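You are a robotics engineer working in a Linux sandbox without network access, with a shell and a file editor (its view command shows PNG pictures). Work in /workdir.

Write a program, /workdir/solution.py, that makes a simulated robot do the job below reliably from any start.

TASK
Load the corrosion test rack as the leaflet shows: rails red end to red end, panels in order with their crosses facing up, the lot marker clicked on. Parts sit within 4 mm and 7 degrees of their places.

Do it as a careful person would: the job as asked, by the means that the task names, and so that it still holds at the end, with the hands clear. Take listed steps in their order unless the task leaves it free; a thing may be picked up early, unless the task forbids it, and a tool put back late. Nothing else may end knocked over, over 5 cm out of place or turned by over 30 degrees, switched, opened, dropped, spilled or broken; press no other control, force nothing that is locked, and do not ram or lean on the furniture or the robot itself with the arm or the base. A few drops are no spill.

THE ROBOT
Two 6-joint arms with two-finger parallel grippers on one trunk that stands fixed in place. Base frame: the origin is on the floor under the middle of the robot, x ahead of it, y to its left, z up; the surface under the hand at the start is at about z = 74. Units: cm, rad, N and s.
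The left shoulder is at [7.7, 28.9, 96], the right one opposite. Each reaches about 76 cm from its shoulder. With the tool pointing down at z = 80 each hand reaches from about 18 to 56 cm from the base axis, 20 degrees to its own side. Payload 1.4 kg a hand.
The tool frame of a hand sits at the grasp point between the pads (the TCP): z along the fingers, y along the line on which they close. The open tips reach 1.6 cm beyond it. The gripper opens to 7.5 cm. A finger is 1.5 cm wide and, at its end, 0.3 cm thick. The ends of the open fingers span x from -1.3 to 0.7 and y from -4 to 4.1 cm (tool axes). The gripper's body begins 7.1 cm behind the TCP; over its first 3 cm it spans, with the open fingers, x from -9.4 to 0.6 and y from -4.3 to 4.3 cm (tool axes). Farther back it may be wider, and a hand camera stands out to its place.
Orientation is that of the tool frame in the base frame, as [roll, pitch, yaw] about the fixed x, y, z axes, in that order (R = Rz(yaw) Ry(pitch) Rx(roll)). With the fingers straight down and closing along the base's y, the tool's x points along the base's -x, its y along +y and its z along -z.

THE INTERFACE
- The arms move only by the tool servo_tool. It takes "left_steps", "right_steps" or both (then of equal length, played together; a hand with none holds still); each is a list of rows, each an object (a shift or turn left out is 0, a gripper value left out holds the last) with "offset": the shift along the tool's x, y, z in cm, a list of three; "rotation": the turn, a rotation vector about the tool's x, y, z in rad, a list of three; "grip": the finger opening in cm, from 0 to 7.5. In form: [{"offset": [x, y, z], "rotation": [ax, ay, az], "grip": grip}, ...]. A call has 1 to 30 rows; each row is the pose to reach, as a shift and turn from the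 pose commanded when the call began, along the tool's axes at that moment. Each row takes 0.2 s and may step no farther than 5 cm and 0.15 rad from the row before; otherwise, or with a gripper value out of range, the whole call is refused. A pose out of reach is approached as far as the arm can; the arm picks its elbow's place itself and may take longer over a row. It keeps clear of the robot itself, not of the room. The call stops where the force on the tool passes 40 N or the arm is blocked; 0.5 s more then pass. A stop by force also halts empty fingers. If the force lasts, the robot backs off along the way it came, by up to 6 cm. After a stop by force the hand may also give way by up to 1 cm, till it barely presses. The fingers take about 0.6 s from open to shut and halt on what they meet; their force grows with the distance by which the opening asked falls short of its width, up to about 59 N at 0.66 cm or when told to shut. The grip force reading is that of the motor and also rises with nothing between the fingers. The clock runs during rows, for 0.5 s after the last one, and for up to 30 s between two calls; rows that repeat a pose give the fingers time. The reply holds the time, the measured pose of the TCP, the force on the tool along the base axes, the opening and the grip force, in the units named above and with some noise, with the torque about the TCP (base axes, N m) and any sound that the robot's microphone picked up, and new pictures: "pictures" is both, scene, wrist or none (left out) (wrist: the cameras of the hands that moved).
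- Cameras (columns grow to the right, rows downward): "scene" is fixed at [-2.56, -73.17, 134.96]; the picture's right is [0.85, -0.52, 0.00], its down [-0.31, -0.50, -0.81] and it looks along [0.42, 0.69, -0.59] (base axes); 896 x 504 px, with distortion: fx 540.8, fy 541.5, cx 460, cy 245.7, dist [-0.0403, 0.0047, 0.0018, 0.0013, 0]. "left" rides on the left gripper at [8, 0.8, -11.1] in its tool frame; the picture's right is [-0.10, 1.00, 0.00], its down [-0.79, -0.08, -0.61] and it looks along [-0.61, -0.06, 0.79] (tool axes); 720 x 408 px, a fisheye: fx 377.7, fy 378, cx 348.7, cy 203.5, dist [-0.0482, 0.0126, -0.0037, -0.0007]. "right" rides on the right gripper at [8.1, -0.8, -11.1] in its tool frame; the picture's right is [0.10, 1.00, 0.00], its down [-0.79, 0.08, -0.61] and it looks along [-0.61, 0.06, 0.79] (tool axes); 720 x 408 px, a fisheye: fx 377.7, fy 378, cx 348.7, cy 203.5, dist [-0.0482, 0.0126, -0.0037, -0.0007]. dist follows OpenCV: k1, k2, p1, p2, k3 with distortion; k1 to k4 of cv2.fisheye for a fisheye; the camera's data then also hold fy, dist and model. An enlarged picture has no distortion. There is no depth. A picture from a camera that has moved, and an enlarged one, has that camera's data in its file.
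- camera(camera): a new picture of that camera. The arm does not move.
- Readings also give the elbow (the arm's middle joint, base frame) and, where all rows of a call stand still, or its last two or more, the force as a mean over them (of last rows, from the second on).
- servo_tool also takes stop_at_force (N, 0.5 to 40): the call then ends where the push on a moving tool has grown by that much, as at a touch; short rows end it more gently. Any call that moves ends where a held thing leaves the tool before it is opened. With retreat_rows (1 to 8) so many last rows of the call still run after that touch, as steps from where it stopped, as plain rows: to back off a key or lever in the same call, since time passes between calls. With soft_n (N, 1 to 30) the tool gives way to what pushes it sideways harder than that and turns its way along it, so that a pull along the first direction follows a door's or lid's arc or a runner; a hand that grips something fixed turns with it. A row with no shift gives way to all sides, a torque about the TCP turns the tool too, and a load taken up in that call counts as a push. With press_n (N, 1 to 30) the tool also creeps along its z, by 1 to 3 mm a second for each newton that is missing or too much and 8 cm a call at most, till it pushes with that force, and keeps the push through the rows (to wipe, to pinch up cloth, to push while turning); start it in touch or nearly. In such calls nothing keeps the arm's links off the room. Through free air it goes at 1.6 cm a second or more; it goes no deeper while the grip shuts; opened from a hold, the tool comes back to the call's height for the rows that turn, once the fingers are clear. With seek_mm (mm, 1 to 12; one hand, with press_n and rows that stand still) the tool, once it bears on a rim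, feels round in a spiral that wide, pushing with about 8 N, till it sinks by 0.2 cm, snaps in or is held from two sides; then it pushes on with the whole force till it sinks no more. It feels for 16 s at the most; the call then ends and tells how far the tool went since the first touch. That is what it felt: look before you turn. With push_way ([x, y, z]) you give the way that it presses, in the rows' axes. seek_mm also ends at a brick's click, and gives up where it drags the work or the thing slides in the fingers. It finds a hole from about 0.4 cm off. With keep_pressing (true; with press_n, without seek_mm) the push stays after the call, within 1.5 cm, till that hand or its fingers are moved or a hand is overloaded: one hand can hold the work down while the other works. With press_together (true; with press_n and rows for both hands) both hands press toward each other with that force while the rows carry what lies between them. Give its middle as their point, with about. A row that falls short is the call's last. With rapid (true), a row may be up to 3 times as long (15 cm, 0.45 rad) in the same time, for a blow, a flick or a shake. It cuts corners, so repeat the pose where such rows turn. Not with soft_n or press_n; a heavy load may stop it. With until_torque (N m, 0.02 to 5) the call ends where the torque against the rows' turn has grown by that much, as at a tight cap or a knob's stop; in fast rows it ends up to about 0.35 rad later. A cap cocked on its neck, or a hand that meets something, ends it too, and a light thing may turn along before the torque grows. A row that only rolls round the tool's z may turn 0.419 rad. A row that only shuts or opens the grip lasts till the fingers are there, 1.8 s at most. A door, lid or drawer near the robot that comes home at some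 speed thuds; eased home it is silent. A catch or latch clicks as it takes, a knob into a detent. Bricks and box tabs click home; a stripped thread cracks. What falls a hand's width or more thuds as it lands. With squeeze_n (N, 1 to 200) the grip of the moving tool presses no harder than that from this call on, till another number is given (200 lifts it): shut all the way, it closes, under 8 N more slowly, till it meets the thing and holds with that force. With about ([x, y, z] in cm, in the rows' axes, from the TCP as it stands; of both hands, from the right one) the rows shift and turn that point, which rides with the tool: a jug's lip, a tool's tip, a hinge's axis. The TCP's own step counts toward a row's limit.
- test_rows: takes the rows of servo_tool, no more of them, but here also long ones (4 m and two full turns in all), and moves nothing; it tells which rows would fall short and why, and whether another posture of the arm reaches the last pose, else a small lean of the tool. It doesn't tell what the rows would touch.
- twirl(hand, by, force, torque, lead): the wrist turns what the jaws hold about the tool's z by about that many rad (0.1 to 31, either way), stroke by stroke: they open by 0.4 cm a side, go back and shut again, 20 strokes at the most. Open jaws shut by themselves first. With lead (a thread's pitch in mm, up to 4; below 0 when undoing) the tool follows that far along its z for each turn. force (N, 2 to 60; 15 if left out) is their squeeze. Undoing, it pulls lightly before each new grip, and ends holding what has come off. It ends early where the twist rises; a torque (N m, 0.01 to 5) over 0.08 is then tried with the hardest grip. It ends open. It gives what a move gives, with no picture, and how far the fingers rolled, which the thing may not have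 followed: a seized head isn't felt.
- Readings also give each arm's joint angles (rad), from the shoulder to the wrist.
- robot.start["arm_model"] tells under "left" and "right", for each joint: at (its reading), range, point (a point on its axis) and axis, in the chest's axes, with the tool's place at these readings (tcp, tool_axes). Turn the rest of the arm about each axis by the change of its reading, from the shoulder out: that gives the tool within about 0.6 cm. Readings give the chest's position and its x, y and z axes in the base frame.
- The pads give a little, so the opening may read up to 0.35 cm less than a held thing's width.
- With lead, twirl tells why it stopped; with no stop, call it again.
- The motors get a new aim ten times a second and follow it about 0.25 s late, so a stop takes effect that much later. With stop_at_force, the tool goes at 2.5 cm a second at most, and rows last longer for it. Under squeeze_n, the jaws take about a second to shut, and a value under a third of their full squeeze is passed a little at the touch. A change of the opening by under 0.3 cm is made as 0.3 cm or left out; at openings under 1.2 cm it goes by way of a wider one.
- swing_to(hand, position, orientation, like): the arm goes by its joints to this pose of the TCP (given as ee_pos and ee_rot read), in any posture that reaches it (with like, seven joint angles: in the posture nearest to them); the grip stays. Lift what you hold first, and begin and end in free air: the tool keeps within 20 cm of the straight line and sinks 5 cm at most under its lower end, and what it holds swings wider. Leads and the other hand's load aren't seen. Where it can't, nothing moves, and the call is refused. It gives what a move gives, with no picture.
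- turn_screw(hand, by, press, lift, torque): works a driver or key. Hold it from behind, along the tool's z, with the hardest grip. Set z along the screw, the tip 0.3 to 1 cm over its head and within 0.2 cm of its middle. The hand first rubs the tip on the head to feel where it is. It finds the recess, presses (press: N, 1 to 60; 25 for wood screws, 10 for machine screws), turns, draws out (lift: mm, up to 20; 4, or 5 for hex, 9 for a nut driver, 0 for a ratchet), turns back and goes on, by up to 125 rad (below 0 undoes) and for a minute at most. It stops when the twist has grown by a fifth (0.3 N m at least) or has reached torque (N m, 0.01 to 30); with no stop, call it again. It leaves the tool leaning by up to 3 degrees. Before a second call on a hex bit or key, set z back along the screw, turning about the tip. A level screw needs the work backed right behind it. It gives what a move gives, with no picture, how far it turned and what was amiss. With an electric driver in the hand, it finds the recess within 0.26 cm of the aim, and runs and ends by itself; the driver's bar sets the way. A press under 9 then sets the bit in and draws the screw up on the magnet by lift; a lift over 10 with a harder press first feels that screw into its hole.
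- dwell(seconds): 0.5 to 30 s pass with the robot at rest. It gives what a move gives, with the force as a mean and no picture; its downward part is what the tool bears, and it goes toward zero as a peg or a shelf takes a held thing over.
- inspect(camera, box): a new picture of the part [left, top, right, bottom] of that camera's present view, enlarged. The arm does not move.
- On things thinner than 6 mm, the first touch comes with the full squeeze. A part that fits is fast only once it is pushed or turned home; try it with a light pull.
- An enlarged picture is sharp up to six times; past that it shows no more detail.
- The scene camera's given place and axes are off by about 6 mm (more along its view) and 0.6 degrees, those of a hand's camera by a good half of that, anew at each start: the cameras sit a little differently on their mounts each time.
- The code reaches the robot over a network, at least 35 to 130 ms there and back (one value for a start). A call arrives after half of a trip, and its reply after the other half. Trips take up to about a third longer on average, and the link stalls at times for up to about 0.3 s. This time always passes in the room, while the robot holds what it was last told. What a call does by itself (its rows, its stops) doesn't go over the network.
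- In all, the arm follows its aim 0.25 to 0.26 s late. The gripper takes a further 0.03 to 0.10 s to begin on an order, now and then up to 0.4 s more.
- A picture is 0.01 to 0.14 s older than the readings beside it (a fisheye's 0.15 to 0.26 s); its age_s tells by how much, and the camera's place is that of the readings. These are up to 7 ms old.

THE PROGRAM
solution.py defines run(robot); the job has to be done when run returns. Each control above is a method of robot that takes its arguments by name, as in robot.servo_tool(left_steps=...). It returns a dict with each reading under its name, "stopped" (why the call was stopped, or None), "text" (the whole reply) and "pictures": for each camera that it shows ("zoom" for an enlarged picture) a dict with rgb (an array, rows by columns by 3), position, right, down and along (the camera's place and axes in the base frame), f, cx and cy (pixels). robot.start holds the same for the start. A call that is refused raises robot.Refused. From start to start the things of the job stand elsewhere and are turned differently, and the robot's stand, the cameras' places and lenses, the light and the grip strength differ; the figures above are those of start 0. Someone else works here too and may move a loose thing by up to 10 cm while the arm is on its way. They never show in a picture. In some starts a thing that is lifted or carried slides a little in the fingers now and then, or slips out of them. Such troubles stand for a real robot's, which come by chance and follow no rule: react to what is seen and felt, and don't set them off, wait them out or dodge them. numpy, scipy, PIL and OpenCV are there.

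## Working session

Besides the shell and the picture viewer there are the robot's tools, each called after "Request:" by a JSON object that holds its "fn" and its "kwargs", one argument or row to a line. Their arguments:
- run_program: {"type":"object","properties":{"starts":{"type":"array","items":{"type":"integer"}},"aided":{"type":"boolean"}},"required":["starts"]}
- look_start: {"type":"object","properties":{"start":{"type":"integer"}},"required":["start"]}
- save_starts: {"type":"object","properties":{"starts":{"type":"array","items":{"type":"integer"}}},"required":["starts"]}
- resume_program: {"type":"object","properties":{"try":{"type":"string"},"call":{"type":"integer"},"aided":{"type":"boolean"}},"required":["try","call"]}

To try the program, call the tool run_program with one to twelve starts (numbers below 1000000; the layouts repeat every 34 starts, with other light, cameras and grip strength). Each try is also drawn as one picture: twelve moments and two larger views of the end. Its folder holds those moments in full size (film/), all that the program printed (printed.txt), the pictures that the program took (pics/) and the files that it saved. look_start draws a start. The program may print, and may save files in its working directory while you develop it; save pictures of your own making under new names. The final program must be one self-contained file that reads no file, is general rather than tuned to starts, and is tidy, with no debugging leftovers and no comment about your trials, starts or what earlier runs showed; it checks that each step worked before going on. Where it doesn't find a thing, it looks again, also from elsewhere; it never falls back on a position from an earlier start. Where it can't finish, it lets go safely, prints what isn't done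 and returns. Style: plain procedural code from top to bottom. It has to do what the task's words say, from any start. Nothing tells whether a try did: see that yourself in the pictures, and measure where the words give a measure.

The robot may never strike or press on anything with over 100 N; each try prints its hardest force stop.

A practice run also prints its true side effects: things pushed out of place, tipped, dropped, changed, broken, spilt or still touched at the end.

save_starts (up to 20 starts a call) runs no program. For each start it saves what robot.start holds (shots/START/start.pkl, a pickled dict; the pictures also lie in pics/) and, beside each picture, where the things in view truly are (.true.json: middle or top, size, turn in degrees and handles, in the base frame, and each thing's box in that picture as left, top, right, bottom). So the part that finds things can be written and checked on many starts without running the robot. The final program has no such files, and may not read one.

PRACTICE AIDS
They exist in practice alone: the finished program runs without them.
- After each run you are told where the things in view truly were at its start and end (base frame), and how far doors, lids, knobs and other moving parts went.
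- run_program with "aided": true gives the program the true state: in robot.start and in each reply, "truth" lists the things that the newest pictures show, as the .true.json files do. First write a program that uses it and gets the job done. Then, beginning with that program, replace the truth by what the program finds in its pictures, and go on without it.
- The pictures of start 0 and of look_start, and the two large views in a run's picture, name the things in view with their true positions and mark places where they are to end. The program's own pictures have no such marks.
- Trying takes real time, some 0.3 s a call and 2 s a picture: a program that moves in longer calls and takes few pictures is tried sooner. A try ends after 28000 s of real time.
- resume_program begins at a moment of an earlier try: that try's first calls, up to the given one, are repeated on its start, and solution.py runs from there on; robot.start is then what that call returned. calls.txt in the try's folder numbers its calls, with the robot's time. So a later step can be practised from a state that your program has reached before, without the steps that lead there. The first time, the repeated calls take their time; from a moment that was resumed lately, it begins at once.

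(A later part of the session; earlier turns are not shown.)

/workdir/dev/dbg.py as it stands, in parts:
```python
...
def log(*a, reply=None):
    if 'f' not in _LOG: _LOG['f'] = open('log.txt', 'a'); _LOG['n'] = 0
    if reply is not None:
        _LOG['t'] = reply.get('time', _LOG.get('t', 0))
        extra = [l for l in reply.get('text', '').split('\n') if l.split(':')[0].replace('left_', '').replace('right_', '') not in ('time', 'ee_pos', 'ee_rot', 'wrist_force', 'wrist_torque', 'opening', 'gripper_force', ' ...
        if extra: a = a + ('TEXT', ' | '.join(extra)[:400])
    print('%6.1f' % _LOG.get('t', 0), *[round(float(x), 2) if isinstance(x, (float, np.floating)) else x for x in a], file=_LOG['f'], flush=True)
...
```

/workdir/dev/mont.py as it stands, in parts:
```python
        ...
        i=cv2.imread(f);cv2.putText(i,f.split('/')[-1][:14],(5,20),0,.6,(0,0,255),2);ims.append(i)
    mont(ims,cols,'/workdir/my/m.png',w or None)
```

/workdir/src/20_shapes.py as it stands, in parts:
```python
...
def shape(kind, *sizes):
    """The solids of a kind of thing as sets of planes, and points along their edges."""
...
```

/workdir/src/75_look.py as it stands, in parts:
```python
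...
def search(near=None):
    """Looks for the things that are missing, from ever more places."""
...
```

Request:
{"fn": "run_program", "kwargs": {
  "starts": [1,3,4,5,7,11,14,15,22,23,26,29]
}}

```text
start 1: the program ran to its end; ended at 318 s after 215 calls; force stops 0; side effects: none; picture: runs/015_start1/film.png
truly, at the start (base frame, cm): panel rack base middle [47.4, -9.0, 77.4], turned -91.0 degrees; slotted rail middle [37.9, -8.9, 76.7], turned -91.0 degrees; slotted rail middle [56.9, -9.1, 76.7], turned 89.0 degrees; zinc plated test panel middle [48.1, -36.0, 78.9], turned 179.0 degrees; copper plated test panel middle [55.6, 9.9, 78.9], turned -1.0 degrees; black oxide test panel middle [55.2, -28.1, 78.9], turned 179.0 degrees; blue painted test panel middle [48.7, 18.0, 78.9], turned 179.0 degrees; yellow painted test panel middle [41.2, -27.9, 78.9], turned -1.0 degrees; green painted test panel middle [41.6, 10.1, 78.9], turned 179.0 degrees; lot marker middle [43.9, -34.7, 76.1], turned 103.0 degrees; yellow banana plug middle [55.2, 42.0, 74.6], turned -90.0 degrees; yellow banana plug middle [55.2, 38.0, 74.6], turned -90.0 degrees; red banana plug middle [55.2, 33.5, 74.6], turned -90.0 degrees; black banana plug middle [55.2, -47.5, 74.6], turned -90.0 degrees; black banana plug middle [55.2, -51.5, 74.6], turned -90.0 degrees; red banana plug middle [55.2, 29.5, 74.6], turned -90.0 degrees
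truly, at the end (base frame, cm): panel rack base middle [47.3, -9.0, 77.4], turned -91.0 degrees; slotted rail middle [48.9, -9.1, 78.2], turned -91.0 degrees; slotted rail middle [45.8, -9.0, 78.2], turned -91.0 degrees; zinc plated test panel middle [47.7, -0.8, 81.5], turned -91.0 degrees; copper plated test panel middle [55.6, 9.9, 78.9], turned -1.0 degrees; black oxide test panel middle [55.2, -28.1, 78.9], turned 179.0 degrees; blue painted test panel middle [48.7, 18.0, 78.9], turned 179.0 degrees; yellow painted test panel middle [41.2, -27.9, 78.9], turned -1.0 degrees; green painted test panel middle [41.6, 10.1, 78.9], turned 179.0 degrees; lot marker middle [44.0, -34.6, 76.1], turned 47.0 degrees; corrosion test kit board middle [45.4, -9.0, 75.3], turned -91.0 degrees; black banana plug middle [55.2, -47.5, 74.6], turned -90.0 degrees; black banana plug middle [55.2, -51.5, 74.6], turned -90.0 degrees; green banana plug middle [55.2, -56.0, 74.6], turned -90.0 degrees; green banana plug middle [55.2, -60.0, 74.6], turned -90.0 degrees; yellow banana plug middle [55.2, 42.0, 74.6], turned -90.0 degrees
setback copper the zinc is not where it was
setback zinc no way to bring the zinc to its place
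setback zinc no way to bring the zinc to its place
setback zinc no way to bring the zinc to its place
setback zinc no way to bring the zinc to its place
setback zinc no way to bring the zinc to its place
setback zinc no way to bring the zinc to its place
setback zinc no way to bring the zinc to its place
setback zinc no way to bring the zinc to its place
Stopped because no way to bring the zinc to its place. Not done: zinc, copper, black, blue, yellow, green, marker.

start 3: the program ran to its end; ended at 88 s after 52 calls; force stops 0; side effects: none; picture: runs/015_start3/film.png
truly, at the start (base frame, cm): panel rack base middle [36.5, -7.1, 77.4], turned 89.0 degrees; slotted rail middle [41.9, -15.0, 76.7], turned -89.0 degrees; slotted rail middle [60.9, -14.7, 76.7], turned 91.0 degrees; zinc plated test panel middle [52.8, -41.8, 78.9], turned -179.0 degrees; copper plated test panel middle [59.2, 4.3, 78.9], turned 1.0 degrees; black oxide test panel middle [59.7, -33.7, 78.9], turned -179.0 degrees; blue painted test panel middle [52.1, 12.2, 78.9], turned -179.0 degrees; yellow painted test panel middle [45.7, -33.9, 78.9], turned 1.0 degrees; green painted test panel middle [45.2, 4.1, 78.9], turned -179.0 degrees; lot marker middle [44.0, -39.5, 76.1], turned -134.0 degrees; black banana plug middle [60.2, -52.5, 74.6], turned -90.0 degrees; black banana plug middle [60.2, -56.5, 74.6], turned -90.0 degrees; corrosion test kit board middle [49.4, -14.9, 75.3], turned -89.0 degrees; green banana plug middle [60.2, -61.0, 74.6], turned -90.0 degrees
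truly, at the end (base frame, cm): panel rack base middle [36.6, -7.1, 77.4], turned 90.0 degrees; slotted rail middle [38.1, -7.2, 78.2], turned 90.0 degrees; slotted rail middle [60.9, -14.7, 76.7], turned 91.0 degrees; zinc plated test panel middle [52.8, -41.8, 78.9], turned -179.0 degrees; copper plated test panel middle [59.2, 4.3, 78.9], turned 1.0 degrees; black oxide test panel middle [59.7, -33.7, 78.9], turned -179.0 degrees; blue painted test panel middle [52.1, 12.2, 78.9], turned -179.0 degrees; yellow painted test panel middle [45.7, -33.9, 78.9], turned 1.0 degrees; green painted test panel middle [45.2, 4.1, 78.9], turned -179.0 degrees; lot marker middle [43.8, -39.5, 76.1], turned -179.0 degrees; corrosion test kit board middle [49.4, -14.9, 75.3], turned -89.0 degrees; leaflet middle [82.4, -16.7, 87.3], turned -98.0 degrees; red banana plug middle [60.2, 24.5, 74.6], turned -90.0 degrees
setback second rail no way to bring the second rail to its place
setback second rail no way to bring the second rail to its place
setback second rail no way to bring the second rail to its place
setback second rail no way to bring the second rail to its place
setback second rail no way to bring the second rail to its place
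setback second rail no way to bring the second rail to its place
setback second rail no way to bring the second rail to its place
setback second rail no way to bring the second rail to its place
Stopped because no way to bring the second rail to its place. Not done: second rail, zinc, copper, black, blue, yellow, green, marker.

start 4: the program ran to its end; ended at 410 s after 263 calls; force stops 0; side effects: none; picture: runs/015_start4/film.png
truly, at the start (base frame, cm): panel rack base middle [36.7, -19.0, 77.4], turned -90.0 degrees; slotted rail middle [27.2, -19.0, 76.7], turned -90.0 degrees; slotted rail middle [46.2, -19.0, 76.7], turned 90.0 degrees; zinc plated test panel middle [37.8, -46.0, 78.9], turned -180.0 degrees; copper plated test panel middle [44.6, 0.0, 78.9], turned 0.0 degrees; black oxide test panel middle [44.8, -38.0, 78.9], turned -180.0 degrees; blue painted test panel middle [37.6, 8.0, 78.9], turned -180.0 degrees; yellow painted test panel middle [30.8, -38.0, 78.9], turned 0.0 degrees; green painted test panel middle [30.6, 0.0, 78.9], turned -180.0 degrees; lot marker middle [25.0, -45.2, 76.1], turned 155.0 degrees; corrosion test kit board middle [34.7, -19.0, 75.3], turned -90.0 degrees; red banana plug middle [45.2, 19.5, 74.6], turned -90.0 degrees; red banana plug middle [45.2, 23.5, 74.6], turned -90.0 degrees; leaflet middle [65.3, -17.3, 87.3], turned -82.0 degrees; yellow banana plug middle [45.2, 28.0, 74.6], turned -90.0 degrees; yellow banana plug middle [45.2, 32.0, 74.6], turned -90.0 degrees
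truly, at the end (base frame, cm): panel rack base middle [36.7, -19.0, 77.4], turned -90.0 degrees; slotted rail middle [35.2, -19.0, 78.2], turned -90.0 degrees; slotted rail middle [38.2, -19.0, 78.2], turned -90.0 degrees; zinc plated test panel middle [36.7, -10.8, 81.5], turned -90.0 degrees; copper plated test panel middle [36.7, -13.7, 81.5], turned -90.0 degrees; black oxide test panel middle [36.6, -16.6, 81.5], turned -90.0 degrees; blue painted test panel middle [37.6, 8.0, 78.9], turned -180.0 degrees; yellow painted test panel middle [30.8, -38.0, 78.9], turned 0.0 degrees; green painted test panel middle [30.6, 0.0, 78.9], turned -180.0 degrees; lot marker middle [25.0, -45.1, 76.1], turned 78.0 degrees; red test lead middle [60.6, 21.5, 74.3]; red banana plug middle [45.2, 19.5, 74.6], turned -90.0 degrees; leaflet middle [65.3, -17.3, 87.3], turned -82.0 degrees; red banana plug middle [45.2, 23.5, 74.6], turned -90.0 degrees; yellow test lead middle [60.6, 30.0, 74.3]; yellow banana plug middle [45.2, 28.0, 74.6], turned -90.0 degrees
setback blue the zinc is not where it was
setback zinc no way to bring the zinc to its place
setback zinc no way to bring the zinc to its place
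setback zinc no way to bring the zinc to its place
setback zinc no way to bring the zinc to its place
setback zinc no way to bring the zinc to its place
setback zinc no way to bring the zinc to its place
setback zinc no way to bring the zinc to its place
setback zinc no way to bring the zinc to its place
Stopped because no way to bring the zinc to its place. Not done: zinc, blue, yellow, green, marker.

start 5: the program ran to its end; ended at 488 s after 309 calls; force stops 0; side effects: none; picture: runs/015_start5/film.png
truly, at the start (base frame, cm): panel rack base middle [42.2, -8.7, 77.4], turned -89.0 degrees; slotted rail middle [35.6, -10.8, 76.7], turned 95.0 degrees; slotted rail middle [51.7, -8.4, 76.7], turned 91.0 degrees; zinc plated test panel middle [43.9, -35.6, 78.9], turned -179.0 degrees; copper plated test panel middle [49.8, 10.5, 78.9], turned 1.0 degrees; black oxide test panel middle [50.7, -27.5, 78.9], turned -179.0 degrees; blue painted test panel middle [42.6, 18.4, 78.9], turned -179.0 degrees; yellow painted test panel middle [36.7, -27.8, 78.9], turned 1.0 degrees; green painted test panel middle [35.8, 10.2, 78.9], turned -179.0 degrees; lot marker middle [29.5, -34.6, 76.1], turned -53.0 degrees; corrosion test kit board middle [40.2, -8.7, 75.3], turned -89.0 degrees; red banana plug middle [50.2, 29.5, 74.6], turned -90.0 degrees; red banana plug middle [50.2, 33.5, 74.6], turned -90.0 degrees; yellow banana plug middle [50.2, 38.0, 74.6], turned -90.0 degrees; leaflet middle [71.7, -14.6, 87.3], turned -91.0 degrees; yellow banana plug middle [50.2, 42.0, 74.6], turned -90.0 degrees
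truly, at the end (base frame, cm): panel rack base middle [42.2, -8.8, 77.4], turned -89.0 degrees; slotted rail middle [43.8, -8.7, 78.2], turned -89.0 degrees; slotted rail middle [40.7, -8.8, 78.2], turned -89.0 degrees; zinc plated test panel middle [42.1, -0.5, 81.5], turned -89.0 degrees; copper plated test panel middle [42.1, -3.4, 81.5], turned -89.0 degrees; black oxide test panel middle [42.1, -6.3, 81.5], turned -89.0 degrees; blue painted test panel middle [42.6, 18.4, 78.9], turned -179.0 degrees; yellow painted test panel middle [36.7, -27.8, 78.9], turned 1.0 degrees; green painted test panel middle [35.8, 10.2, 78.9], turned -179.0 degrees; lot marker middle [29.7, -34.6, 76.1], turned -10.0 degrees; black banana plug middle [50.2, -47.5, 74.6], turned -90.0 degrees; black test lead middle [65.6, -49.5, 74.3]; black banana plug middle [50.2, -51.5, 74.6], turned -90.0 degrees; green banana plug middle [50.2, -56.0, 74.6], turned -90.0 degrees; green test lead middle [65.6, -58.0, 74.3]; green banana plug middle [50.2, -60.0, 74.6], turned -90.0 degrees
setback second rail cannot see how the second rail sits in the fingers
setback black the black is not where it was
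setback black the black is not where it was
setback black the black is not where it was
setback black the black is not where it was
setback blue the zinc is not where it was
setback zinc no way to bring the zinc to its place
setback zinc no way to bring the zinc to its place
setback zinc no way to bring the zinc to its place
setback zinc no way to bring the zinc to its place
setback zinc no way to bring the zinc to its place
setback zinc no way to bring the zinc to its place
setback zinc no way to bring the zinc to its place
setback zinc no way to bring the zinc to its place
Stopped because no way to bring the zinc to its place. Not done: zinc, blue, yellow, green, marker.

start 7: the program crashed; ended at 356 s after 245 calls; force stops 0; side effects: none; picture: runs/015_start7/film.png
truly, at the start (base frame, cm): panel rack base middle [39.8, -24.0, 77.4], turned -92.0 degrees; slotted rail middle [27.9, -18.7, 76.7], turned -91.0 degrees; slotted rail middle [49.8, -18.9, 76.7], turned 91.0 degrees; zinc plated test panel middle [37.9, -45.9, 78.9], turned 179.0 degrees; copper plated test panel middle [45.8, -0.1, 78.9], turned -1.0 degrees; black oxide test panel middle [45.1, -38.1, 78.9], turned 179.0 degrees; blue painted test panel middle [39.0, 8.1, 78.9], turned 179.0 degrees; yellow painted test panel middle [31.1, -37.8, 78.9], turned -1.0 degrees; green painted test panel middle [31.8, 0.2, 78.9], turned 179.0 degrees; lot marker middle [24.4, -45.7, 76.1], turned -124.0 degrees; corrosion test kit board middle [35.4, -18.9, 75.3], turned -91.0 degrees; red banana plug middle [45.2, 19.5, 74.6], turned -90.0 degrees; red banana plug middle [45.2, 23.5, 74.6], turned -90.0 degrees; leaflet middle [65.4, -9.8, 87.3], turned -94.0 degrees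; yellow banana plug middle [45.2, 28.0, 74.6], turned -90.0 degrees; black banana plug middle [45.2, -57.5, 74.6], turned -90.0 degrees
truly, at the end (base frame, cm): panel rack base middle [39.9, -24.0, 77.4], turned -91.0 degrees; slotted rail middle [41.4, -24.1, 78.2], turned -92.0 degrees; slotted rail middle [38.3, -24.0, 78.2], turned -92.0 degrees; zinc plated test panel middle [40.1, -15.8, 81.5], turned -92.0 degrees; copper plated test panel middle [40.2, -18.7, 81.5], turned -92.0 degrees; black oxide test panel middle [39.7, -21.6, 81.5], turned -92.0 degrees; blue painted test panel middle [39.0, 8.1, 78.9], turned 179.0 degrees; yellow painted test panel middle [31.1, -37.8, 78.9], turned -1.0 degrees; green painted test panel middle [31.8, 0.2, 78.9], turned 179.0 degrees; lot marker middle [24.4, -45.9, 76.1], turned -84.0 degrees
setback black the black did not go in
setback blue the zinc is not where it was
Traceback (most recent call last):
  File "solution.py", line 1863, in run
    load_rack()
    ~~~~~~~~~^^
  File "solution.py", line 1849, in load_rack
    take_step(name)
    ~~~~~~~~~^^^^^^
  File "solution.py", line 1802, in take_step
    search(STATE.get('lost at'))
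    ~~~~~~^^^^^^^^^^^^^^^^^^^^^^
  File "solution.py", line 1533, in search
    missing = spot_missing([scene])
  File "solution.py", line 1516, in spot_missing
    spot_in_holders(views)
    ~~~~~~~~~~~~~~~^^^^^^^
  File "solution.py", line 992, in spot_in_holders
    shares = np.array([[paint_share(views, new_thing(name, pose)) for pose in poses] for name in missing])
                        ~~~~~~~~~~~^^^^^^^^^^^^^^^^^^^^^^^^^^^^^^
  File "solution.py", line 862, in paint_share
    right = np.concatenate(right)
ValueError: need at least one array to concatenate

start 11: the program ran to its end; ended at 180 s after 65 calls; force stops 0; side effects: none; picture: runs/015_start11/film.png
truly, at the start (base frame, cm): panel rack base middle [28.5, -12.3, 77.4], turned -100.0 degrees; slotted rail middle [35.7, -19.3, 76.7], turned -91.0 degrees; slotted rail middle [54.7, -19.5, 76.7], turned 89.0 degrees; zinc plated test panel middle [45.9, -46.4, 78.9], turned 179.0 degrees; copper plated test panel middle [53.4, -0.5, 78.9], turned -1.0 degrees; black oxide test panel middle [52.9, -38.5, 78.9], turned 179.0 degrees; blue painted test panel middle [46.5, 7.6, 78.9], turned 179.0 degrees; yellow painted test panel middle [38.9, -38.3, 78.9], turned -1.0 degrees; green painted test panel middle [39.4, -0.4, 78.9], turned 179.0 degrees; lot marker middle [32.7, -48.7, 76.1], turned -155.0 degrees; corrosion test kit board middle [43.2, -19.4, 75.3], turned -91.0 degrees; red banana plug middle [55.2, 19.5, 74.6], turned -90.0 degrees; red banana plug middle [55.2, 23.5, 74.6], turned -90.0 degrees; yellow banana plug middle [55.2, 28.0, 74.6], turned -90.0 degrees; yellow banana plug middle [55.2, 32.0, 74.6], turned -90.0 degrees; leaflet middle [74.0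, -27.2, 87.3], turned -82.0 degrees
truly, at the end (base frame, cm): panel rack base middle [28.5, -12.3, 77.4], turned -100.0 degrees; slotted rail middle [35.7, -19.3, 76.7], turned -91.0 degrees; slotted rail middle [54.7, -19.5, 76.7], turned 89.0 degrees; zinc plated test panel middle [45.9, -46.4, 78.9], turned 179.0 degrees; copper plated test panel middle [53.4, -0.5, 78.9], turned -1.0 degrees; black oxide test panel middle [52.9, -38.5, 78.9], turned 179.0 degrees; blue painted test panel middle [46.5, 7.6, 78.9], turned 179.0 degrees; yellow painted test panel middle [38.9, -38.3, 78.9], turned -1.0 degrees; green painted test panel middle [39.4, -0.4, 78.9], turned 179.0 degrees; lot marker middle [32.7, -48.7, 76.1], turned -155.0 degrees; corrosion test kit board middle [43.2, -19.4, 75.3], turned -91.0 degrees; red banana plug middle [55.2, 19.5, 74.6], turned -90.0 degrees
setback first rail the second rail is not where it was
setback first rail the second rail is not where it was
setback first rail the second rail is not where it was
setback first rail the second rail is not where it was
setback first rail the second rail is not where it was
setback first rail the first rail is not where it was
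setback first rail the second rail is not where it was
setback first rail the second rail is not where it was
Stopped because the second rail is not where it was. Not done: first rail, second rail, zinc, copper, black, blue, yellow, green, marker.

start 14: the program ran to its end; ended at 456 s after 338 calls; force stops 0; side effects: none; picture: runs/015_start14/film.png
truly, at the start (base frame, cm): panel rack base middle [46.5, -14.0, 77.4], turned -90.0 degrees; slotted rail middle [37.0, -14.0, 76.7], turned -90.0 degrees; slotted rail middle [56.0, -14.0, 76.7], turned 90.0 degrees; zinc plated test panel middle [47.5, -41.0, 78.9], turned 180.0 degrees; copper plated test panel middle [54.5, 5.0, 78.9], turned 0.0 degrees; black oxide test panel middle [54.5, -33.0, 78.9], turned 180.0 degrees; blue painted test panel middle [47.5, 13.0, 78.9], turned 180.0 degrees; yellow painted test panel middle [40.5, -33.0, 78.9], turned 0.0 degrees; green painted test panel middle [40.5, 5.0, 78.9], turned 180.0 degrees; lot marker middle [37.8, -44.7, 76.1], turned -10.0 degrees; corrosion test kit board middle [44.5, -14.0, 75.3], turned -90.0 degrees; red banana plug middle [55.2, 24.5, 74.6], turned -90.0 degrees; red banana plug middle [55.2, 28.5, 74.6], turned -90.0 degrees
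truly, at the end (base frame, cm): panel rack base middle [46.6, -14.2, 77.4], turned -90.0 degrees; slotted rail middle [45.1, -14.2, 78.2], turned -91.0 degrees; slotted rail middle [48.1, -14.2, 78.2], turned -90.0 degrees; zinc plated test panel middle [46.8, -6.0, 81.5], turned -90.0 degrees; copper plated test panel middle [46.8, -8.9, 81.5], turned -90.0 degrees; black oxide test panel middle [46.8, -11.8, 81.5], turned -90.0 degrees; blue painted test panel middle [47.5, 13.0, 78.9], turned 180.0 degrees; yellow painted test panel middle [40.5, -33.0, 78.9], turned 0.0 degrees; green painted test panel middle [40.5, 5.0, 78.9], turned 180.0 degrees; lot marker middle [37.9, -44.6, 76.1], turned 45.0 degrees; yellow banana plug middle [55.2, 33.0, 74.6], turned -90.0 degrees; red banana plug middle [55.2, 28.5, 74.6], turned -90.0 degrees; yellow banana plug middle [55.2, 37.0, 74.6], turned -90.0 degrees; red banana plug middle [55.2, 24.5, 74.6], turned -90.0 degrees
setback second rail the second rail did not go in
setback second rail the second rail does not sit right
setback blue the zinc is not where it was
setback zinc no way to bring the zinc to its place
setback zinc no way to bring the zinc to its place
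setback zinc no way to bring the zinc to its place
setback zinc no way to bring the zinc to its place
setback zinc no way to bring the zinc to its place
setback zinc no way to bring the zinc to its place
setback zinc no way to bring the zinc to its place
setback zinc no way to bring the zinc to its place
Stopped because no way to bring the zinc to its place. Not done: zinc, blue, yellow, green, marker.

start 15: the program ran to its end; ended at 113 s after 68 calls; force stops 0; side effects: none; picture: runs/015_start15/film.png
truly, at the start (base frame, cm): panel rack base middle [47.1, -22.8, 77.4], turned -90.0 degrees; slotted rail middle [35.0, -19.8, 76.7], turned 96.0 degrees; slotted rail middle [61.0, -23.2, 76.7], turned 87.0 degrees; zinc plated test panel middle [48.0, -49.8, 78.9], turned 180.0 degrees; copper plated test panel middle [55.1, -3.8, 78.9], turned 0.0 degrees; black oxide test panel middle [55.0, -41.8, 78.9], turned 180.0 degrees; blue painted test panel middle [48.2, 4.2, 78.9], turned 180.0 degrees; yellow painted test panel middle [41.0, -41.8, 78.9], turned 0.0 degrees; green painted test panel middle [41.1, -3.8, 78.9], turned 180.0 degrees; lot marker middle [39.0, -55.0, 76.1], turned 59.0 degrees; corrosion test kit board middle [45.1, -22.8, 75.3], turned -90.0 degrees; yellow banana plug middle [55.2, 27.0, 74.6], turned -90.0 degrees; yellow banana plug middle [55.2, 23.0, 74.6], turned -90.0 degrees; red banana plug middle [55.2, 18.5, 74.6], turned -90.0 degrees; red banana plug middle [55.2, 14.5, 74.6], turned -90.0 degrees
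truly, at the end (base frame, cm): panel rack base middle [47.1, -22.8, 77.4], turned -90.0 degrees; slotted rail middle [45.6, -22.8, 78.2], turned -90.0 degrees; slotted rail middle [61.0, -23.2, 76.7], turned 87.0 degrees; zinc plated test panel middle [48.0, -49.8, 78.9], turned 180.0 degrees; copper plated test panel middle [55.1, -3.8, 78.9], turned 0.0 degrees; black oxide test panel middle [55.0, -41.8, 78.9], turned 180.0 degrees; blue painted test panel middle [48.2, 4.2, 78.9], turned 180.0 degrees; yellow painted test panel middle [41.0, -41.8, 78.9], turned 0.0 degrees; green painted test panel middle [41.1, -3.8, 78.9], turned 180.0 degrees; lot marker middle [39.1, -54.9, 76.1], turned 16.0 degrees; corrosion test kit board middle [45.1, -22.8, 75.3], turned -90.0 degrees; leaflet middle [76.1, -18.7, 87.3], turned -97.0 degrees; red banana plug middle [55.2, 14.5, 74.6], turned -90.0 degrees; red banana plug middle [55.2, 18.5, 74.6], turned -90.0 degrees; yellow banana plug middle [55.2, 23.0, 74.6], turned -90.0 degrees; red test lead middle [70.6, 16.5, 74.3]
setback second rail no way to bring the second rail to its place
setback second rail no way to bring the second rail to its place
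setback second rail no way to bring the second rail to its place
setback second rail no way to bring the second rail to its place
setback second rail no way to bring the second rail to its place
setback second rail no way to bring the second rail to its place
setback second rail no way to bring the second rail to its place
setback second rail no way to bring the second rail to its place
Stopped because no way to bring the second rail to its place. Not done: second rail, zinc, copper, black, blue, yellow, green, marker.

start 22: the program crashed; ended at 214 s after 144 calls; force stops 0; side effects: none; picture: runs/015_start22/film.png
truly, at the start (base frame, cm): panel rack base middle [41.8, -3.2, 77.4], turned -90.0 degrees; slotted rail middle [34.8, -6.5, 76.7], turned -84.0 degrees; slotted rail middle [54.5, -4.8, 76.7], turned -92.0 degrees; zinc plated test panel middle [42.9, -30.2, 78.9], turned -180.0 degrees; copper plated test panel middle [49.6, 15.9, 78.9], turned 0.0 degrees; black oxide test panel middle [49.9, -22.1, 78.9], turned -180.0 degrees; blue painted test panel middle [42.6, 23.8, 78.9], turned -180.0 degrees; yellow painted test panel middle [35.9, -22.2, 78.9], turned 0.0 degrees; green painted test panel middle [35.6, 15.8, 78.9], turned -180.0 degrees; lot marker middle [24.3, -4.9, 76.1], turned 124.0 degrees; corrosion test kit board middle [39.8, -3.2, 75.3], turned -90.0 degrees; red banana plug middle [50.2, 34.5, 74.6], turned -90.0 degrees; red banana plug middle [50.2, 38.5, 74.6], turned -90.0 degrees; leaflet middle [70.5, -10.4, 87.3], turned -85.0 degrees; yellow banana plug middle [50.2, 43.0, 74.6], turned -90.0 degrees; black banana plug middle [50.2, -42.5, 74.6], turned -90.0 degrees
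truly, at the end (base frame, cm): panel rack base middle [41.7, -3.1, 77.4], turned -90.0 degrees; slotted rail middle [43.2, -3.1, 78.2], turned -90.0 degrees; slotted rail middle [40.2, -3.1, 78.2], turned -90.0 degrees; zinc plated test panel middle [41.8, 5.2, 81.5], turned -90.0 degrees; copper plated test panel middle [49.6, 15.9, 78.9], turned 0.0 degrees; black oxide test panel middle [49.9, -22.1, 78.9], turned -180.0 degrees; blue painted test panel middle [42.6, 23.8, 78.9], turned -180.0 degrees; yellow painted test panel middle [35.9, -22.2, 78.9], turned 0.0 degrees; green painted test panel middle [35.6, 15.8, 78.9], turned -180.0 degrees; lot marker middle [24.4, -4.7, 76.1], turned 63.0 degrees; corrosion test kit board middle [39.8, -3.2, 75.3], turned -90.0 degrees; red banana plug middle [50.2, 34.5, 74.6], turned -90.0 degrees; leaflet middle [70.5, -10.4, 87.3], turned -85.0 degrees; red banana plug middle [50.2, 38.5, 74.6], turned -90.0 degrees; yellow banana plug middle [50.2, 43.0, 74.6], turned -90.0 degrees; yellow banana plug middle [50.2, 47.0, 74.6], turned -90.0 degrees
Traceback (most recent call last):
  File "solution.py", line 1863, in run
    load_rack()
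    ~~~~~~~~~^^
  File "solution.py", line 1849, in load_rack
    take_step(name)
    ~~~~~~~~~^^^^^^
  File "solution.py", line 1807, in take_step
    step = plan(name, steady_poses() if name == 'base' else THINGS['base']['pose'] @ seats_of(name))
  File "solution.py", line 1291, in plan
    left = {hand: placing[hand].min(0) for hand in HANDS}
                  ~~~~~~~~~~~~~~~~~^^^
ValueError: zero-size array to reduction operation minimum which has no identity

start 23: the program crashed; ended at 81 s after 40 calls; force stops 0; side effects: corrosion base is still touched; picture: runs/015_start23/film.png
truly, at the start (base frame, cm): panel rack base middle [28.0, -4.8, 76.9], turned 92.0 degrees; slotted rail middle [37.1, -8.4, 76.7], turned -90.0 degrees; slotted rail middle [56.1, -8.3, 76.7], turned 90.0 degrees; zinc plated test panel middle [47.7, -35.3, 78.9], turned -180.0 degrees; copper plated test panel middle [54.5, 10.7, 78.9], turned 0.0 degrees; black oxide test panel middle [54.7, -27.3, 78.9], turned -180.0 degrees; blue painted test panel middle [47.5, 18.7, 78.9], turned -180.0 degrees; yellow painted test panel middle [40.7, -27.4, 78.9], turned 0.0 degrees; green painted test panel middle [40.5, 10.6, 78.9], turned -180.0 degrees; lot marker middle [33.3, -35.8, 76.1], turned -150.0 degrees; red banana plug middle [55.2, 29.5, 74.6], turned -90.0 degrees; red banana plug middle [55.2, 33.5, 74.6], turned -90.0 degrees; yellow banana plug middle [55.2, 38.0, 74.6], turned -90.0 degrees; black banana plug middle [55.2, -47.5, 74.6], turned -90.0 degrees; black banana plug middle [55.2, -51.5, 74.6], turned -90.0 degrees; yellow banana plug middle [55.2, 42.0, 74.6], turned -90.0 degrees
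truly, at the end (base frame, cm): panel rack base middle [20.6, 54.6, 96.8], turned -123.0 degrees; slotted rail middle [37.1, -8.4, 76.7], turned -90.0 degrees; slotted rail middle [56.1, -8.3, 76.7], turned 90.0 degrees; zinc plated test panel middle [47.7, -35.3, 78.9], turned -180.0 degrees; copper plated test panel middle [54.5, 10.7, 78.9], turned 0.0 degrees; black oxide test panel middle [54.7, -27.3, 78.9], turned -180.0 degrees; blue painted test panel middle [47.5, 18.7, 78.9], turned -180.0 degrees; yellow painted test panel middle [40.7, -27.4, 78.9], turned 0.0 degrees; green painted test panel middle [40.5, 10.6, 78.9], turned -180.0 degrees; lot marker middle [33.3, -35.8, 76.1], turned -150.0 degrees; black banana plug middle [55.2, -47.5, 74.6], turned -90.0 degrees; black banana plug middle [55.2, -51.5, 74.6], turned -90.0 degrees; corrosion test kit board middle [44.6, -8.3, 75.3], turned -90.0 degrees; green banana plug middle [55.2, -56.0, 74.6], turned -90.0 degrees; green banana plug middle [55.2, -60.0, 74.6], turned -90.0 degrees; yellow banana plug middle [55.2, 42.0, 74.6], turned -90.0 degrees
setback first rail the marker is not where it was
Traceback (most recent call last):
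  File "solution.py", line 1863, in run
    load_rack()
    ~~~~~~~~~^^
  File "solution.py", line 1849, in load_rack
    take_step(name)
    ~~~~~~~~~^^^^^^
  File "solution.py", line 1807, in take_step
    step = plan(name, steady_poses() if name == 'base' else THINGS['base']['pose'] @ seats_of(name))
  File "solution.py", line 1291, in plan
    left = {hand: placing[hand].min(0) for hand in HANDS}
                  ~~~~~~~~~~~~~~~~~^^^
ValueError: zero-size array to reduction operation minimum which has no identity

start 26: the program ran to its end; ended at 327 s after 218 calls; force stops 0; side effects: none; picture: runs/015_start26/film.png
truly, at the start (base frame, cm): panel rack base middle [36.5, -9.0, 77.4], turned -90.0 degrees; slotted rail middle [27.0, -9.0, 76.7], turned -90.0 degrees; slotted rail middle [46.0, -9.0, 76.7], turned 90.0 degrees; zinc plated test panel middle [37.5, -36.0, 78.9], turned 180.0 degrees; copper plated test panel middle [44.5, 10.0, 78.9], turned 0.0 degrees; black oxide test panel middle [44.5, -28.0, 78.9], turned 180.0 degrees; blue painted test panel middle [37.5, 18.0, 78.9], turned 180.0 degrees; yellow painted test panel middle [30.5, -28.0, 78.9], turned 0.0 degrees; green painted test panel middle [30.5, 10.0, 78.9], turned 180.0 degrees; lot marker middle [20.4, -10.7, 76.1], turned 76.0 degrees; corrosion test kit board middle [34.5, -9.0, 75.3], turned -90.0 degrees; red banana plug middle [45.2, 29.5, 74.6], turned -90.0 degrees; red banana plug middle [45.2, 33.5, 74.6], turned -90.0 degrees; yellow banana plug middle [45.2, 38.0, 74.6], turned -90.0 degrees; yellow banana plug middle [45.2, 42.0, 74.6], turned -90.0 degrees; red test lead middle [60.6, 31.5, 74.3]
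truly, at the end (base frame, cm): panel rack base middle [36.4, -9.1, 77.4], turned -90.0 degrees; slotted rail middle [34.9, -9.1, 78.2], turned -90.0 degrees; slotted rail middle [37.9, -9.1, 78.2], turned -90.0 degrees; zinc plated test panel middle [36.5, -0.9, 81.5], turned -90.0 degrees; copper plated test panel middle [36.5, -3.8, 81.5], turned -90.0 degrees; black oxide test panel middle [36.5, -6.7, 81.5], turned -90.0 degrees; blue painted test panel middle [37.5, 18.0, 78.9], turned 180.0 degrees; yellow painted test panel middle [30.5, -28.0, 78.9], turned 0.0 degrees; green painted test panel middle [30.5, 10.0, 78.9], turned 180.0 degrees; lot marker middle [20.5, -10.6, 76.1], turned 27.0 degrees; corrosion test kit board middle [34.5, -9.0, 75.3], turned -90.0 degrees; leaflet middle [65.4, -15.8, 87.3], turned -80.0 degrees; yellow banana plug middle [45.2, 42.0, 74.6], turned -90.0 degrees; red banana plug middle [45.2, 29.5, 74.6], turned -90.0 degrees; yellow banana plug middle [45.2, 38.0, 74.6], turned -90.0 degrees; red banana plug middle [45.2, 33.5, 74.6], turned -90.0 degrees
setback blue the zinc is not where it was
setback zinc no way to bring the zinc to its place
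setback zinc no way to bring the zinc to its place
setback zinc no way to bring the zinc to its place
setback zinc no way to bring the zinc to its place
setback zinc no way to bring the zinc to its place
setback zinc no way to bring the zinc to its place
setback zinc no way to bring the zinc to its place
setback zinc no way to bring the zinc to its place
Stopped because no way to bring the zinc to its place. Not done: zinc, blue, yellow, green, marker.

start 29: the program ran to its end; ended at 621 s after 340 calls; force stops 0; side effects: none; picture: runs/015_start29/film.png
truly, at the start (base frame, cm): panel rack base middle [41.5, -9.0, 77.4], turned -90.0 degrees; slotted rail middle [32.0, -9.0, 76.7], turned -90.0 degrees; slotted rail middle [58.6, -10.3, 74.4], turned 98.0 degrees; zinc plated test panel middle [42.5, -36.0, 78.9], turned 180.0 degrees; copper plated test panel middle [49.5, 10.0, 78.9], turned 0.0 degrees; black oxide test panel middle [49.5, -28.0, 78.9], turned 180.0 degrees; blue painted test panel middle [42.5, 18.0, 78.9], turned 180.0 degrees; yellow painted test panel middle [35.5, -28.0, 78.9], turned 0.0 degrees; green painted test panel middle [35.5, 10.0, 78.9], turned 180.0 degrees; lot marker middle [27.7, -39.2, 76.1], turned 73.0 degrees; corrosion test kit board middle [39.5, -9.0, 75.3], turned -90.0 degrees; red banana plug middle [50.2, 29.5, 74.6], turned -90.0 degrees; red banana plug middle [50.2, 33.5, 74.6], turned -90.0 degrees; yellow banana plug middle [50.2, 38.0, 74.6], turned -90.0 degrees; yellow banana plug middle [50.2, 42.0, 74.6], turned -90.0 degrees; leaflet middle [72.4, -16.0, 87.3], turned -89.0 degrees
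truly, at the end (base frame, cm): panel rack base middle [41.5, -9.0, 77.4], turned -90.0 degrees; slotted rail middle [43.1, -8.9, 78.2], turned -90.0 degrees; slotted rail middle [40.0, -8.9, 78.2], turned -90.0 degrees; zinc plated test panel middle [41.5, -0.7, 81.5], turned -90.0 degrees; copper plated test panel middle [41.6, -3.6, 81.5], turned -90.0 degrees; black oxide test panel middle [41.7, -6.5, 81.5], turned -90.0 degrees; blue painted test panel middle [42.5, 18.0, 78.9], turned -180.0 degrees; yellow painted test panel middle [35.5, -28.0, 78.9], turned 0.0 degrees; green painted test panel middle [35.5, 10.0, 78.9], turned 180.0 degrees; lot marker middle [27.7, -39.0, 76.1], turned 86.0 degrees; red banana plug middle [50.2, 29.5, 74.6], turned -90.0 degrees; red banana plug middle [50.2, 33.5, 74.6], turned -90.0 degrees; corrosion test kit board middle [39.5, -9.0, 75.3], turned -90.0 degrees; yellow banana plug middle [50.2, 38.0, 74.6], turned -90.0 degrees; red test lead middle [65.6, 31.5, 74.3]; yellow banana plug middle [50.2, 42.0, 74.6], turned -90.0 degrees
setback black the black is not where it was
setback blue the zinc is not where it was
setback zinc the zinc is not where it was
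setback zinc the zinc is not where it was
setback zinc the zinc is not where it was
setback zinc the zinc is not where it was
setback zinc the zinc is not where it was
setback zinc the zinc is not where it was
setback zinc the zinc is not where it was
setback zinc the zinc is not where it was
Stopped because the zinc is not where it was. Not done: zinc, blue, yellow, green, marker.
```

```bash
cd /workdir; python3 - <<'E'
import glob,re
for f in sorted(glob.glob('runs/015*/log.txt')):
    L=open(f).read().split('\n');last=0;k=0
    for i,l in enumerate(L):
        if ' snap ' in l: last=l.split()[2]
        m=re.search(r'match (.*) edges (\S+) (\S+) (\d+) colours (\S+) (\d+)',l)
        if m:
            e=max(float(m[2]),float(m[3]));c=float(m[5])
            if (e<0.5 and int(m[4])>40) or (c<0.45 and int(m[6])>=12):
                k+=1
                if k<6:print(f[9:-8],'s',last,m[0])
E
```

```text
start1 s 5 match marker edges 0.37 0.45 86 colours 0.87 107
start1 s 6 match marker edges 0.28 0.33 120 colours 0.77 91
start1 s 7 match marker edges 0.28 0.34 119 colours 0.69 94
start1 s 43 match zinc edges 0.7 0.82 55 colours 0.19 73
start1 s 46 match zinc edges 0.26 0.43 98 colours 0.98 86
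start11 s 3 match second rail edges 0.81 0.81 118 colours 0.2 41
start11 s 5 match second rail edges 0.76 0.77 111 colours 0.24 45
start11 s 7 match second rail edges 0.82 0.83 104 colours 0.19 31
start11 s 9 match second rail edges 0.81 0.83 112 colours 0.2 40
start11 s 11 match second rail edges 0.81 0.82 106 colours 0.16 31
start14 s 18 match second rail edges 0.76 0.76 75 colours 0.38 13
start14 s 21 match second rail edges 0.74 0.77 75 colours 0.42 12
start14 s 22 match second rail edges 0.74 0.8 75 colours 0.42 12
start14 s 23 match second rail edges 0.72 0.79 75 colours 0.42 12
start14 s 25 match second rail edges 0.45 0.43 269 colours 0.7 115
start23 s 9 match marker edges 0.48 0.54 110 colours 0.16 107
start26 s 55 match zinc edges 0.56 0.74 70 colours 0.27 128
start29 s 51 match black edges 0.76 0.76 73 colours 0.34 41
start29 s 64 match zinc edges 0.68 0.81 81 colours 0.19 129
start29 s 67 match zinc edges 0.05 0.08 113 colours 0.02 138
start29 s 68 match zinc edges 0.03 0.13 119 colours 0.05 107
start29 s 69 match zinc edges 0.19 0.25 63 colours 0.11 96
start4 s 53 match zinc edges 0.64 0.66 77 colours 0.1 115
start4 s 56 match zinc edges 0.25 0.27 150 colours 0.99 138
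start4 s 57 match zinc edges 0.33 0.34 127 colours 0.97 138
start4 s 58 match zinc edges 0.3 0.3 144 colours 0.99 138
start4 s 60 match zinc edges 0.47 0.49 104 colours 0.98 131
start5 s 11 match first rail edges 0.76 0.79 86 colours 0.43 14
start5 s 12 match first rail edges 0.79 0.8 86 colours 0.43 14
start5 s 17 match second rail edges 0.69 0.74 96 colours 0.41 17
start5 s 18 match second rail edges 0.63 0.68 96 colours 0.35 17
start5 s 22 match second rail edges 0.63 0.67 96 colours 0.41 17
start7 s 71 match zinc edges 0.72 0.75 75 colours 0.04 98
```

```bash
cd /workdir; cat > sm <<'E'
#!/usr/bin/env python3
import sys,glob,cv2,os
import numpy as np
ims=[]
for a in sys.argv[2:]:
    s_,n=a.split(':');d=glob.glob('/workdir/runs/%s_start%s'%(sys.argv[1],s_))[0]
    im=cv2.imread('%s/s%03d.jpg'%(d,int(n)));s=408/im.shape[0];im=cv2.resize(im,None,fx=s,fy=s,interpolation=cv2.INTER_AREA)[:,:720]
    im=np.pad(im,((0,408-im.shape[0]),(0,720-im.shape[1]),(0,0)));cv2.putText(im,a,(5,20),0,.7,(0,0,255),2);ims.append(im)
if len(ims)%2 and len(ims)>1:ims.append(0*ims[0])
if os.path.exists('/workdir/my/m.png'):os.remove('/workdir/my/m.png')
cv2.imwrite('/workdir/my/m.png',np.vstack([np.hstack(ims[k:k+2]) for k in range(0,len(ims),2)]))
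E
chmod +x sm; ./sm 015 1:6 11:3 23:9 5:11 29:51 4:53
```

```text
(no output)
```

View /workdir/my/m.png

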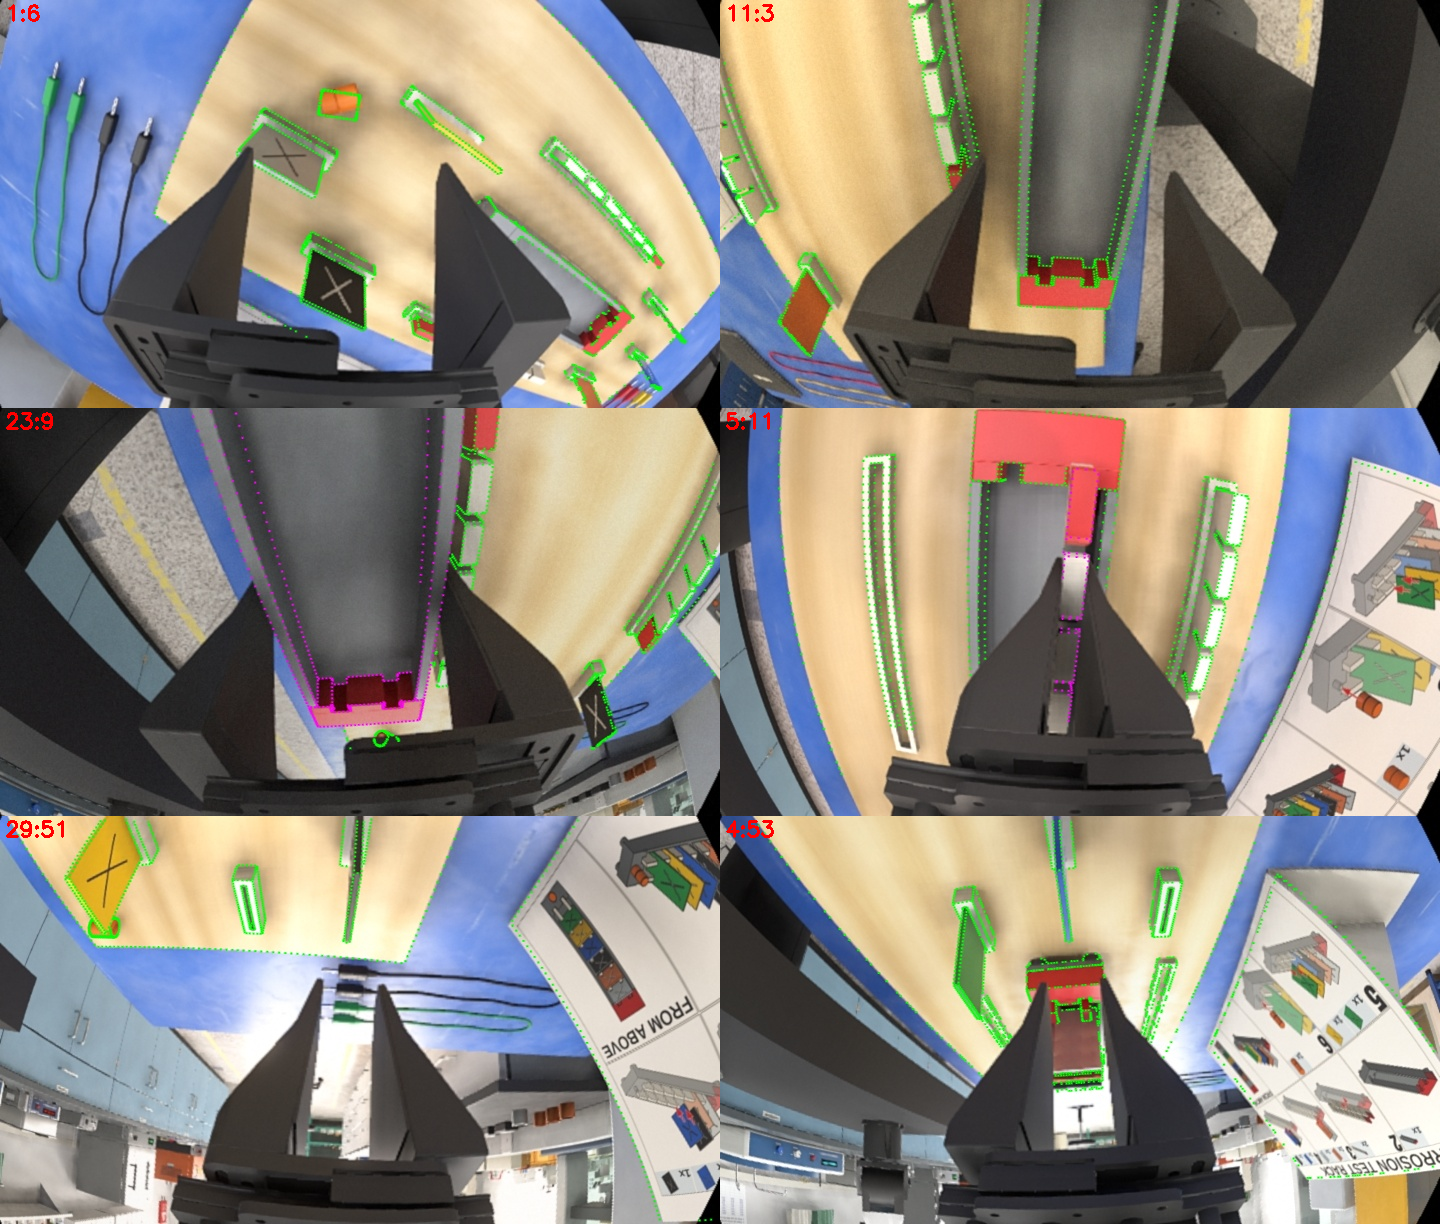

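```bash
cd /workdir; tail -8 runs/015_start7/log.txt | cut -c1-150; echo; grep 'match base' runs/015_start22/log.txt | cut -c1-150 | tail -22; echo; grep -n 'STEP\|inserted\|seat check\|SETB\|stage' runs/015_start14/log.txt | cut -c1-120 | sed -n 8,36p
```

```text
 350.3   match blue edges 0.95 0.95 71 colours 0.86 36 [ 0.    0.   -0.   -0.   -0.    0.05]
 350.3   match zinc edges 0.72 0.75 75 colours 0.04 98 [-0.01  0.01 -0.   -0.   -0.01  0.14]
 350.3 SETBACK the zinc is not where it was
 356.2   servo left 23 F [0.8 1.8 0.6] op 2.11 lag [ 0.09  0.09  0.04  0.19  0.1  -0.12]
 356.2  locate scene 0.0 
 356.2  locate scene 0.0 
 356.2  locate scene 0.0 
 356.2  snap 72 look scene cpu 40.92 wall 691.49

  81.2   match base edges 0.69 0.69 263 colours 1.0 49 [ 0.01 -0.02 -0.    0.01 -0.    0.02]
  83.1   match base edges 0.76 0.76 807 colours 0.99 143 [ 0.01 -0.01  0.   -0.02 -0.03 -0.04]
  87.1   match base edges 0.74 0.75 285 colours 1.0 47 [-0.01 -0.01  0.01 -0.01 -0.01  0.07]
  90.7   match base edges 0.74 0.74 283 colours 1.0 47 [-0.   -0.01  0.   -0.01 -0.    0.04]
  94.3   match base edges 0.74 0.75 288 colours 1.0 49 [-0.   -0.01  0.01 -0.01  0.    0.01]
 106.0   match base edges 0.69 0.69 303 colours 1.0 53 [ 0.    0.02  0.   -0.01 -0.   -0.02]
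 111.5   match base edges 0.71 0.71 515 colours 1.0 52 [ 0.01  0.01  0.    0.01  0.02 -0.04]
 134.7   match base edges 0.76 0.77 384 colours 1.0 34 [ 0.   -0.02  0.01 -0.    0.01 -0.03]
 136.6   match base edges 0.73 0.73 1279 colours 0.99 127 [-0.    0.04 -0.01  0.03 -0.03 -0.05]
 140.6   match base edges 0.72 0.72 409 colours 1.0 35 [-0.01 -0.    0.    0.    0.01  0.04]
 144.1   match base edges 0.72 0.72 412 colours 1.0 33 [-0.    0.    0.   -0.    0.01  0.02]
 155.8   match base edges 0.71 0.72 377 colours 1.0 41 [ 0.01 -0.01  0.    0.    0.02 -0.07]
 162.0   match base edges 0.75 0.75 600 colours 1.0 51 [-0.   -0.01 -0.   -0.02  0.01 -0.01]
 192.8   match base edges 0.8 0.81 104 colours 1.0 5 [-0.01  0.03 -0.   -0.02  0.    0.08]
 194.8   match base edges 0.75 0.75 1081 colours 1.0 55 [-0.01  0.02 -0.   -0.05 -0.03 -0.16]
 198.6   match base edges 0.73 0.74 406 colours 1.0 10 [ 0.02  0.   -0.01 -0.04  0.    0.01]
 202.3   match base edges 0.75 0.76 397 colours 1.0 10 [ 0.02  0.   -0.01 -0.02 -0.01  0.  ]
 208.3   match base edges 0.79 0.79 616 colours 1.0 15 [ 0.01 -0.01 -0.01  0.   -0.   -0.08]
 213.6   match base edges 0.55 0.66 108 colours 1.0 1 [ 0.27 -0.03 -0.02 -1.78 -0.32 -0.71]

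158:  81.5 seat check first rail True [-0.    0.01  0.03] 0.05
159:  81.5 STEP second rail pick right 1.57 0.8 [ 0.26  0.   -0.97  5.83  0.    2.64]
186: 107.3 STEP second rail place right 0.48 None 
194: 116.5 stage 0 [-0.05  0.33  2.71] [ 0.16 -3.09 -0.31] error 0.38
203: 118.4 stage 1 [-0.08 -0.01  0.94] [-0.05 -0.64  0.04] error 0.08
212: 122.2 stage 2 [ 0.04 -0.    0.3 ] [ 0.15  0.22 -0.03] error 0.04
228: 134.6 inserted [0.03 0.1  0.42] [-0.02  0.55 -0.42]
230: 137.2 SETBACK the second rail did not go in
232: 139.5 STEP second rail place right 0.47 None 
239: 140.7 stage 0 [-0.01 -0.12  2.48] [-0.16 -3.39 -0.17] error 0.15
248: 142.5 stage 1 [-0.12 -0.11  1.14] [-0.28 -0.03  0.31] error 0.2
257: 146.3 stage 2 [-0.04  0.13  0.11] [ 0.01  0.14 -0.23] error 0.18
266: 149.7 stage 3 [0.05 0.02 0.07] [-0.02  0.17  0.19] error 0.07
281: 161.1 inserted [0.03 0.04 0.34] [-0.14  0.08 -0.04]
289: 166.5 seat check second rail True [ 0.04 -0.14  0.93] 2.15
290: 166.5 SETBACK the second rail does not sit right
291: 166.5 STEP second rail pick right 1.81 0.8 [-0.5  -0.   -0.87 -5.22  0.    2.56]
316: 186.6 STEP second rail place right 2.05 None 
323: 188.1 stage 0 [0.37 0.29 2.7 ] [ 0.24 -2.95 -0.08] error 0.49
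332: 189.8 stage 1 [-0.06 -0.19  1.08] [-0.43  0.05 -0.03] error 0.2
341: 193.7 stage 2 [0.13 0.11 0.05] [-0.01 -0.08 -0.13] error 0.18
350: 197.1 stage 3 [ 0.07 -0.    0.15] [ 0.03 -0.08 -0.07] error 0.07
365: 208.6 inserted [0.03 0.01 0.  ] [-0.06 -0.13 -0.03]
373: 214.3 seat check second rail True [-0.01 -0.01  0.01] 0.03
374: 214.3 STEP zinc pick right 0.56 0.3 [ 0.    0.5  -0.87  0.   -0.35  7.01]
402: 239.7 STEP zinc place right 0.21 None 
409: 245.2 stage 0 [-0.2  -0.25  3.19] [-0.16  0.24  0.19] error 0.33
418: 247.0 stage 1 [-0.21 -0.31  1.13] [ 0.04 -0.07  0.37] error 0.39
427: 250.8 stage 2 [-0.01  0.06 -0.05] [ 0.04 -0.03 -0.35] error 0.07
```

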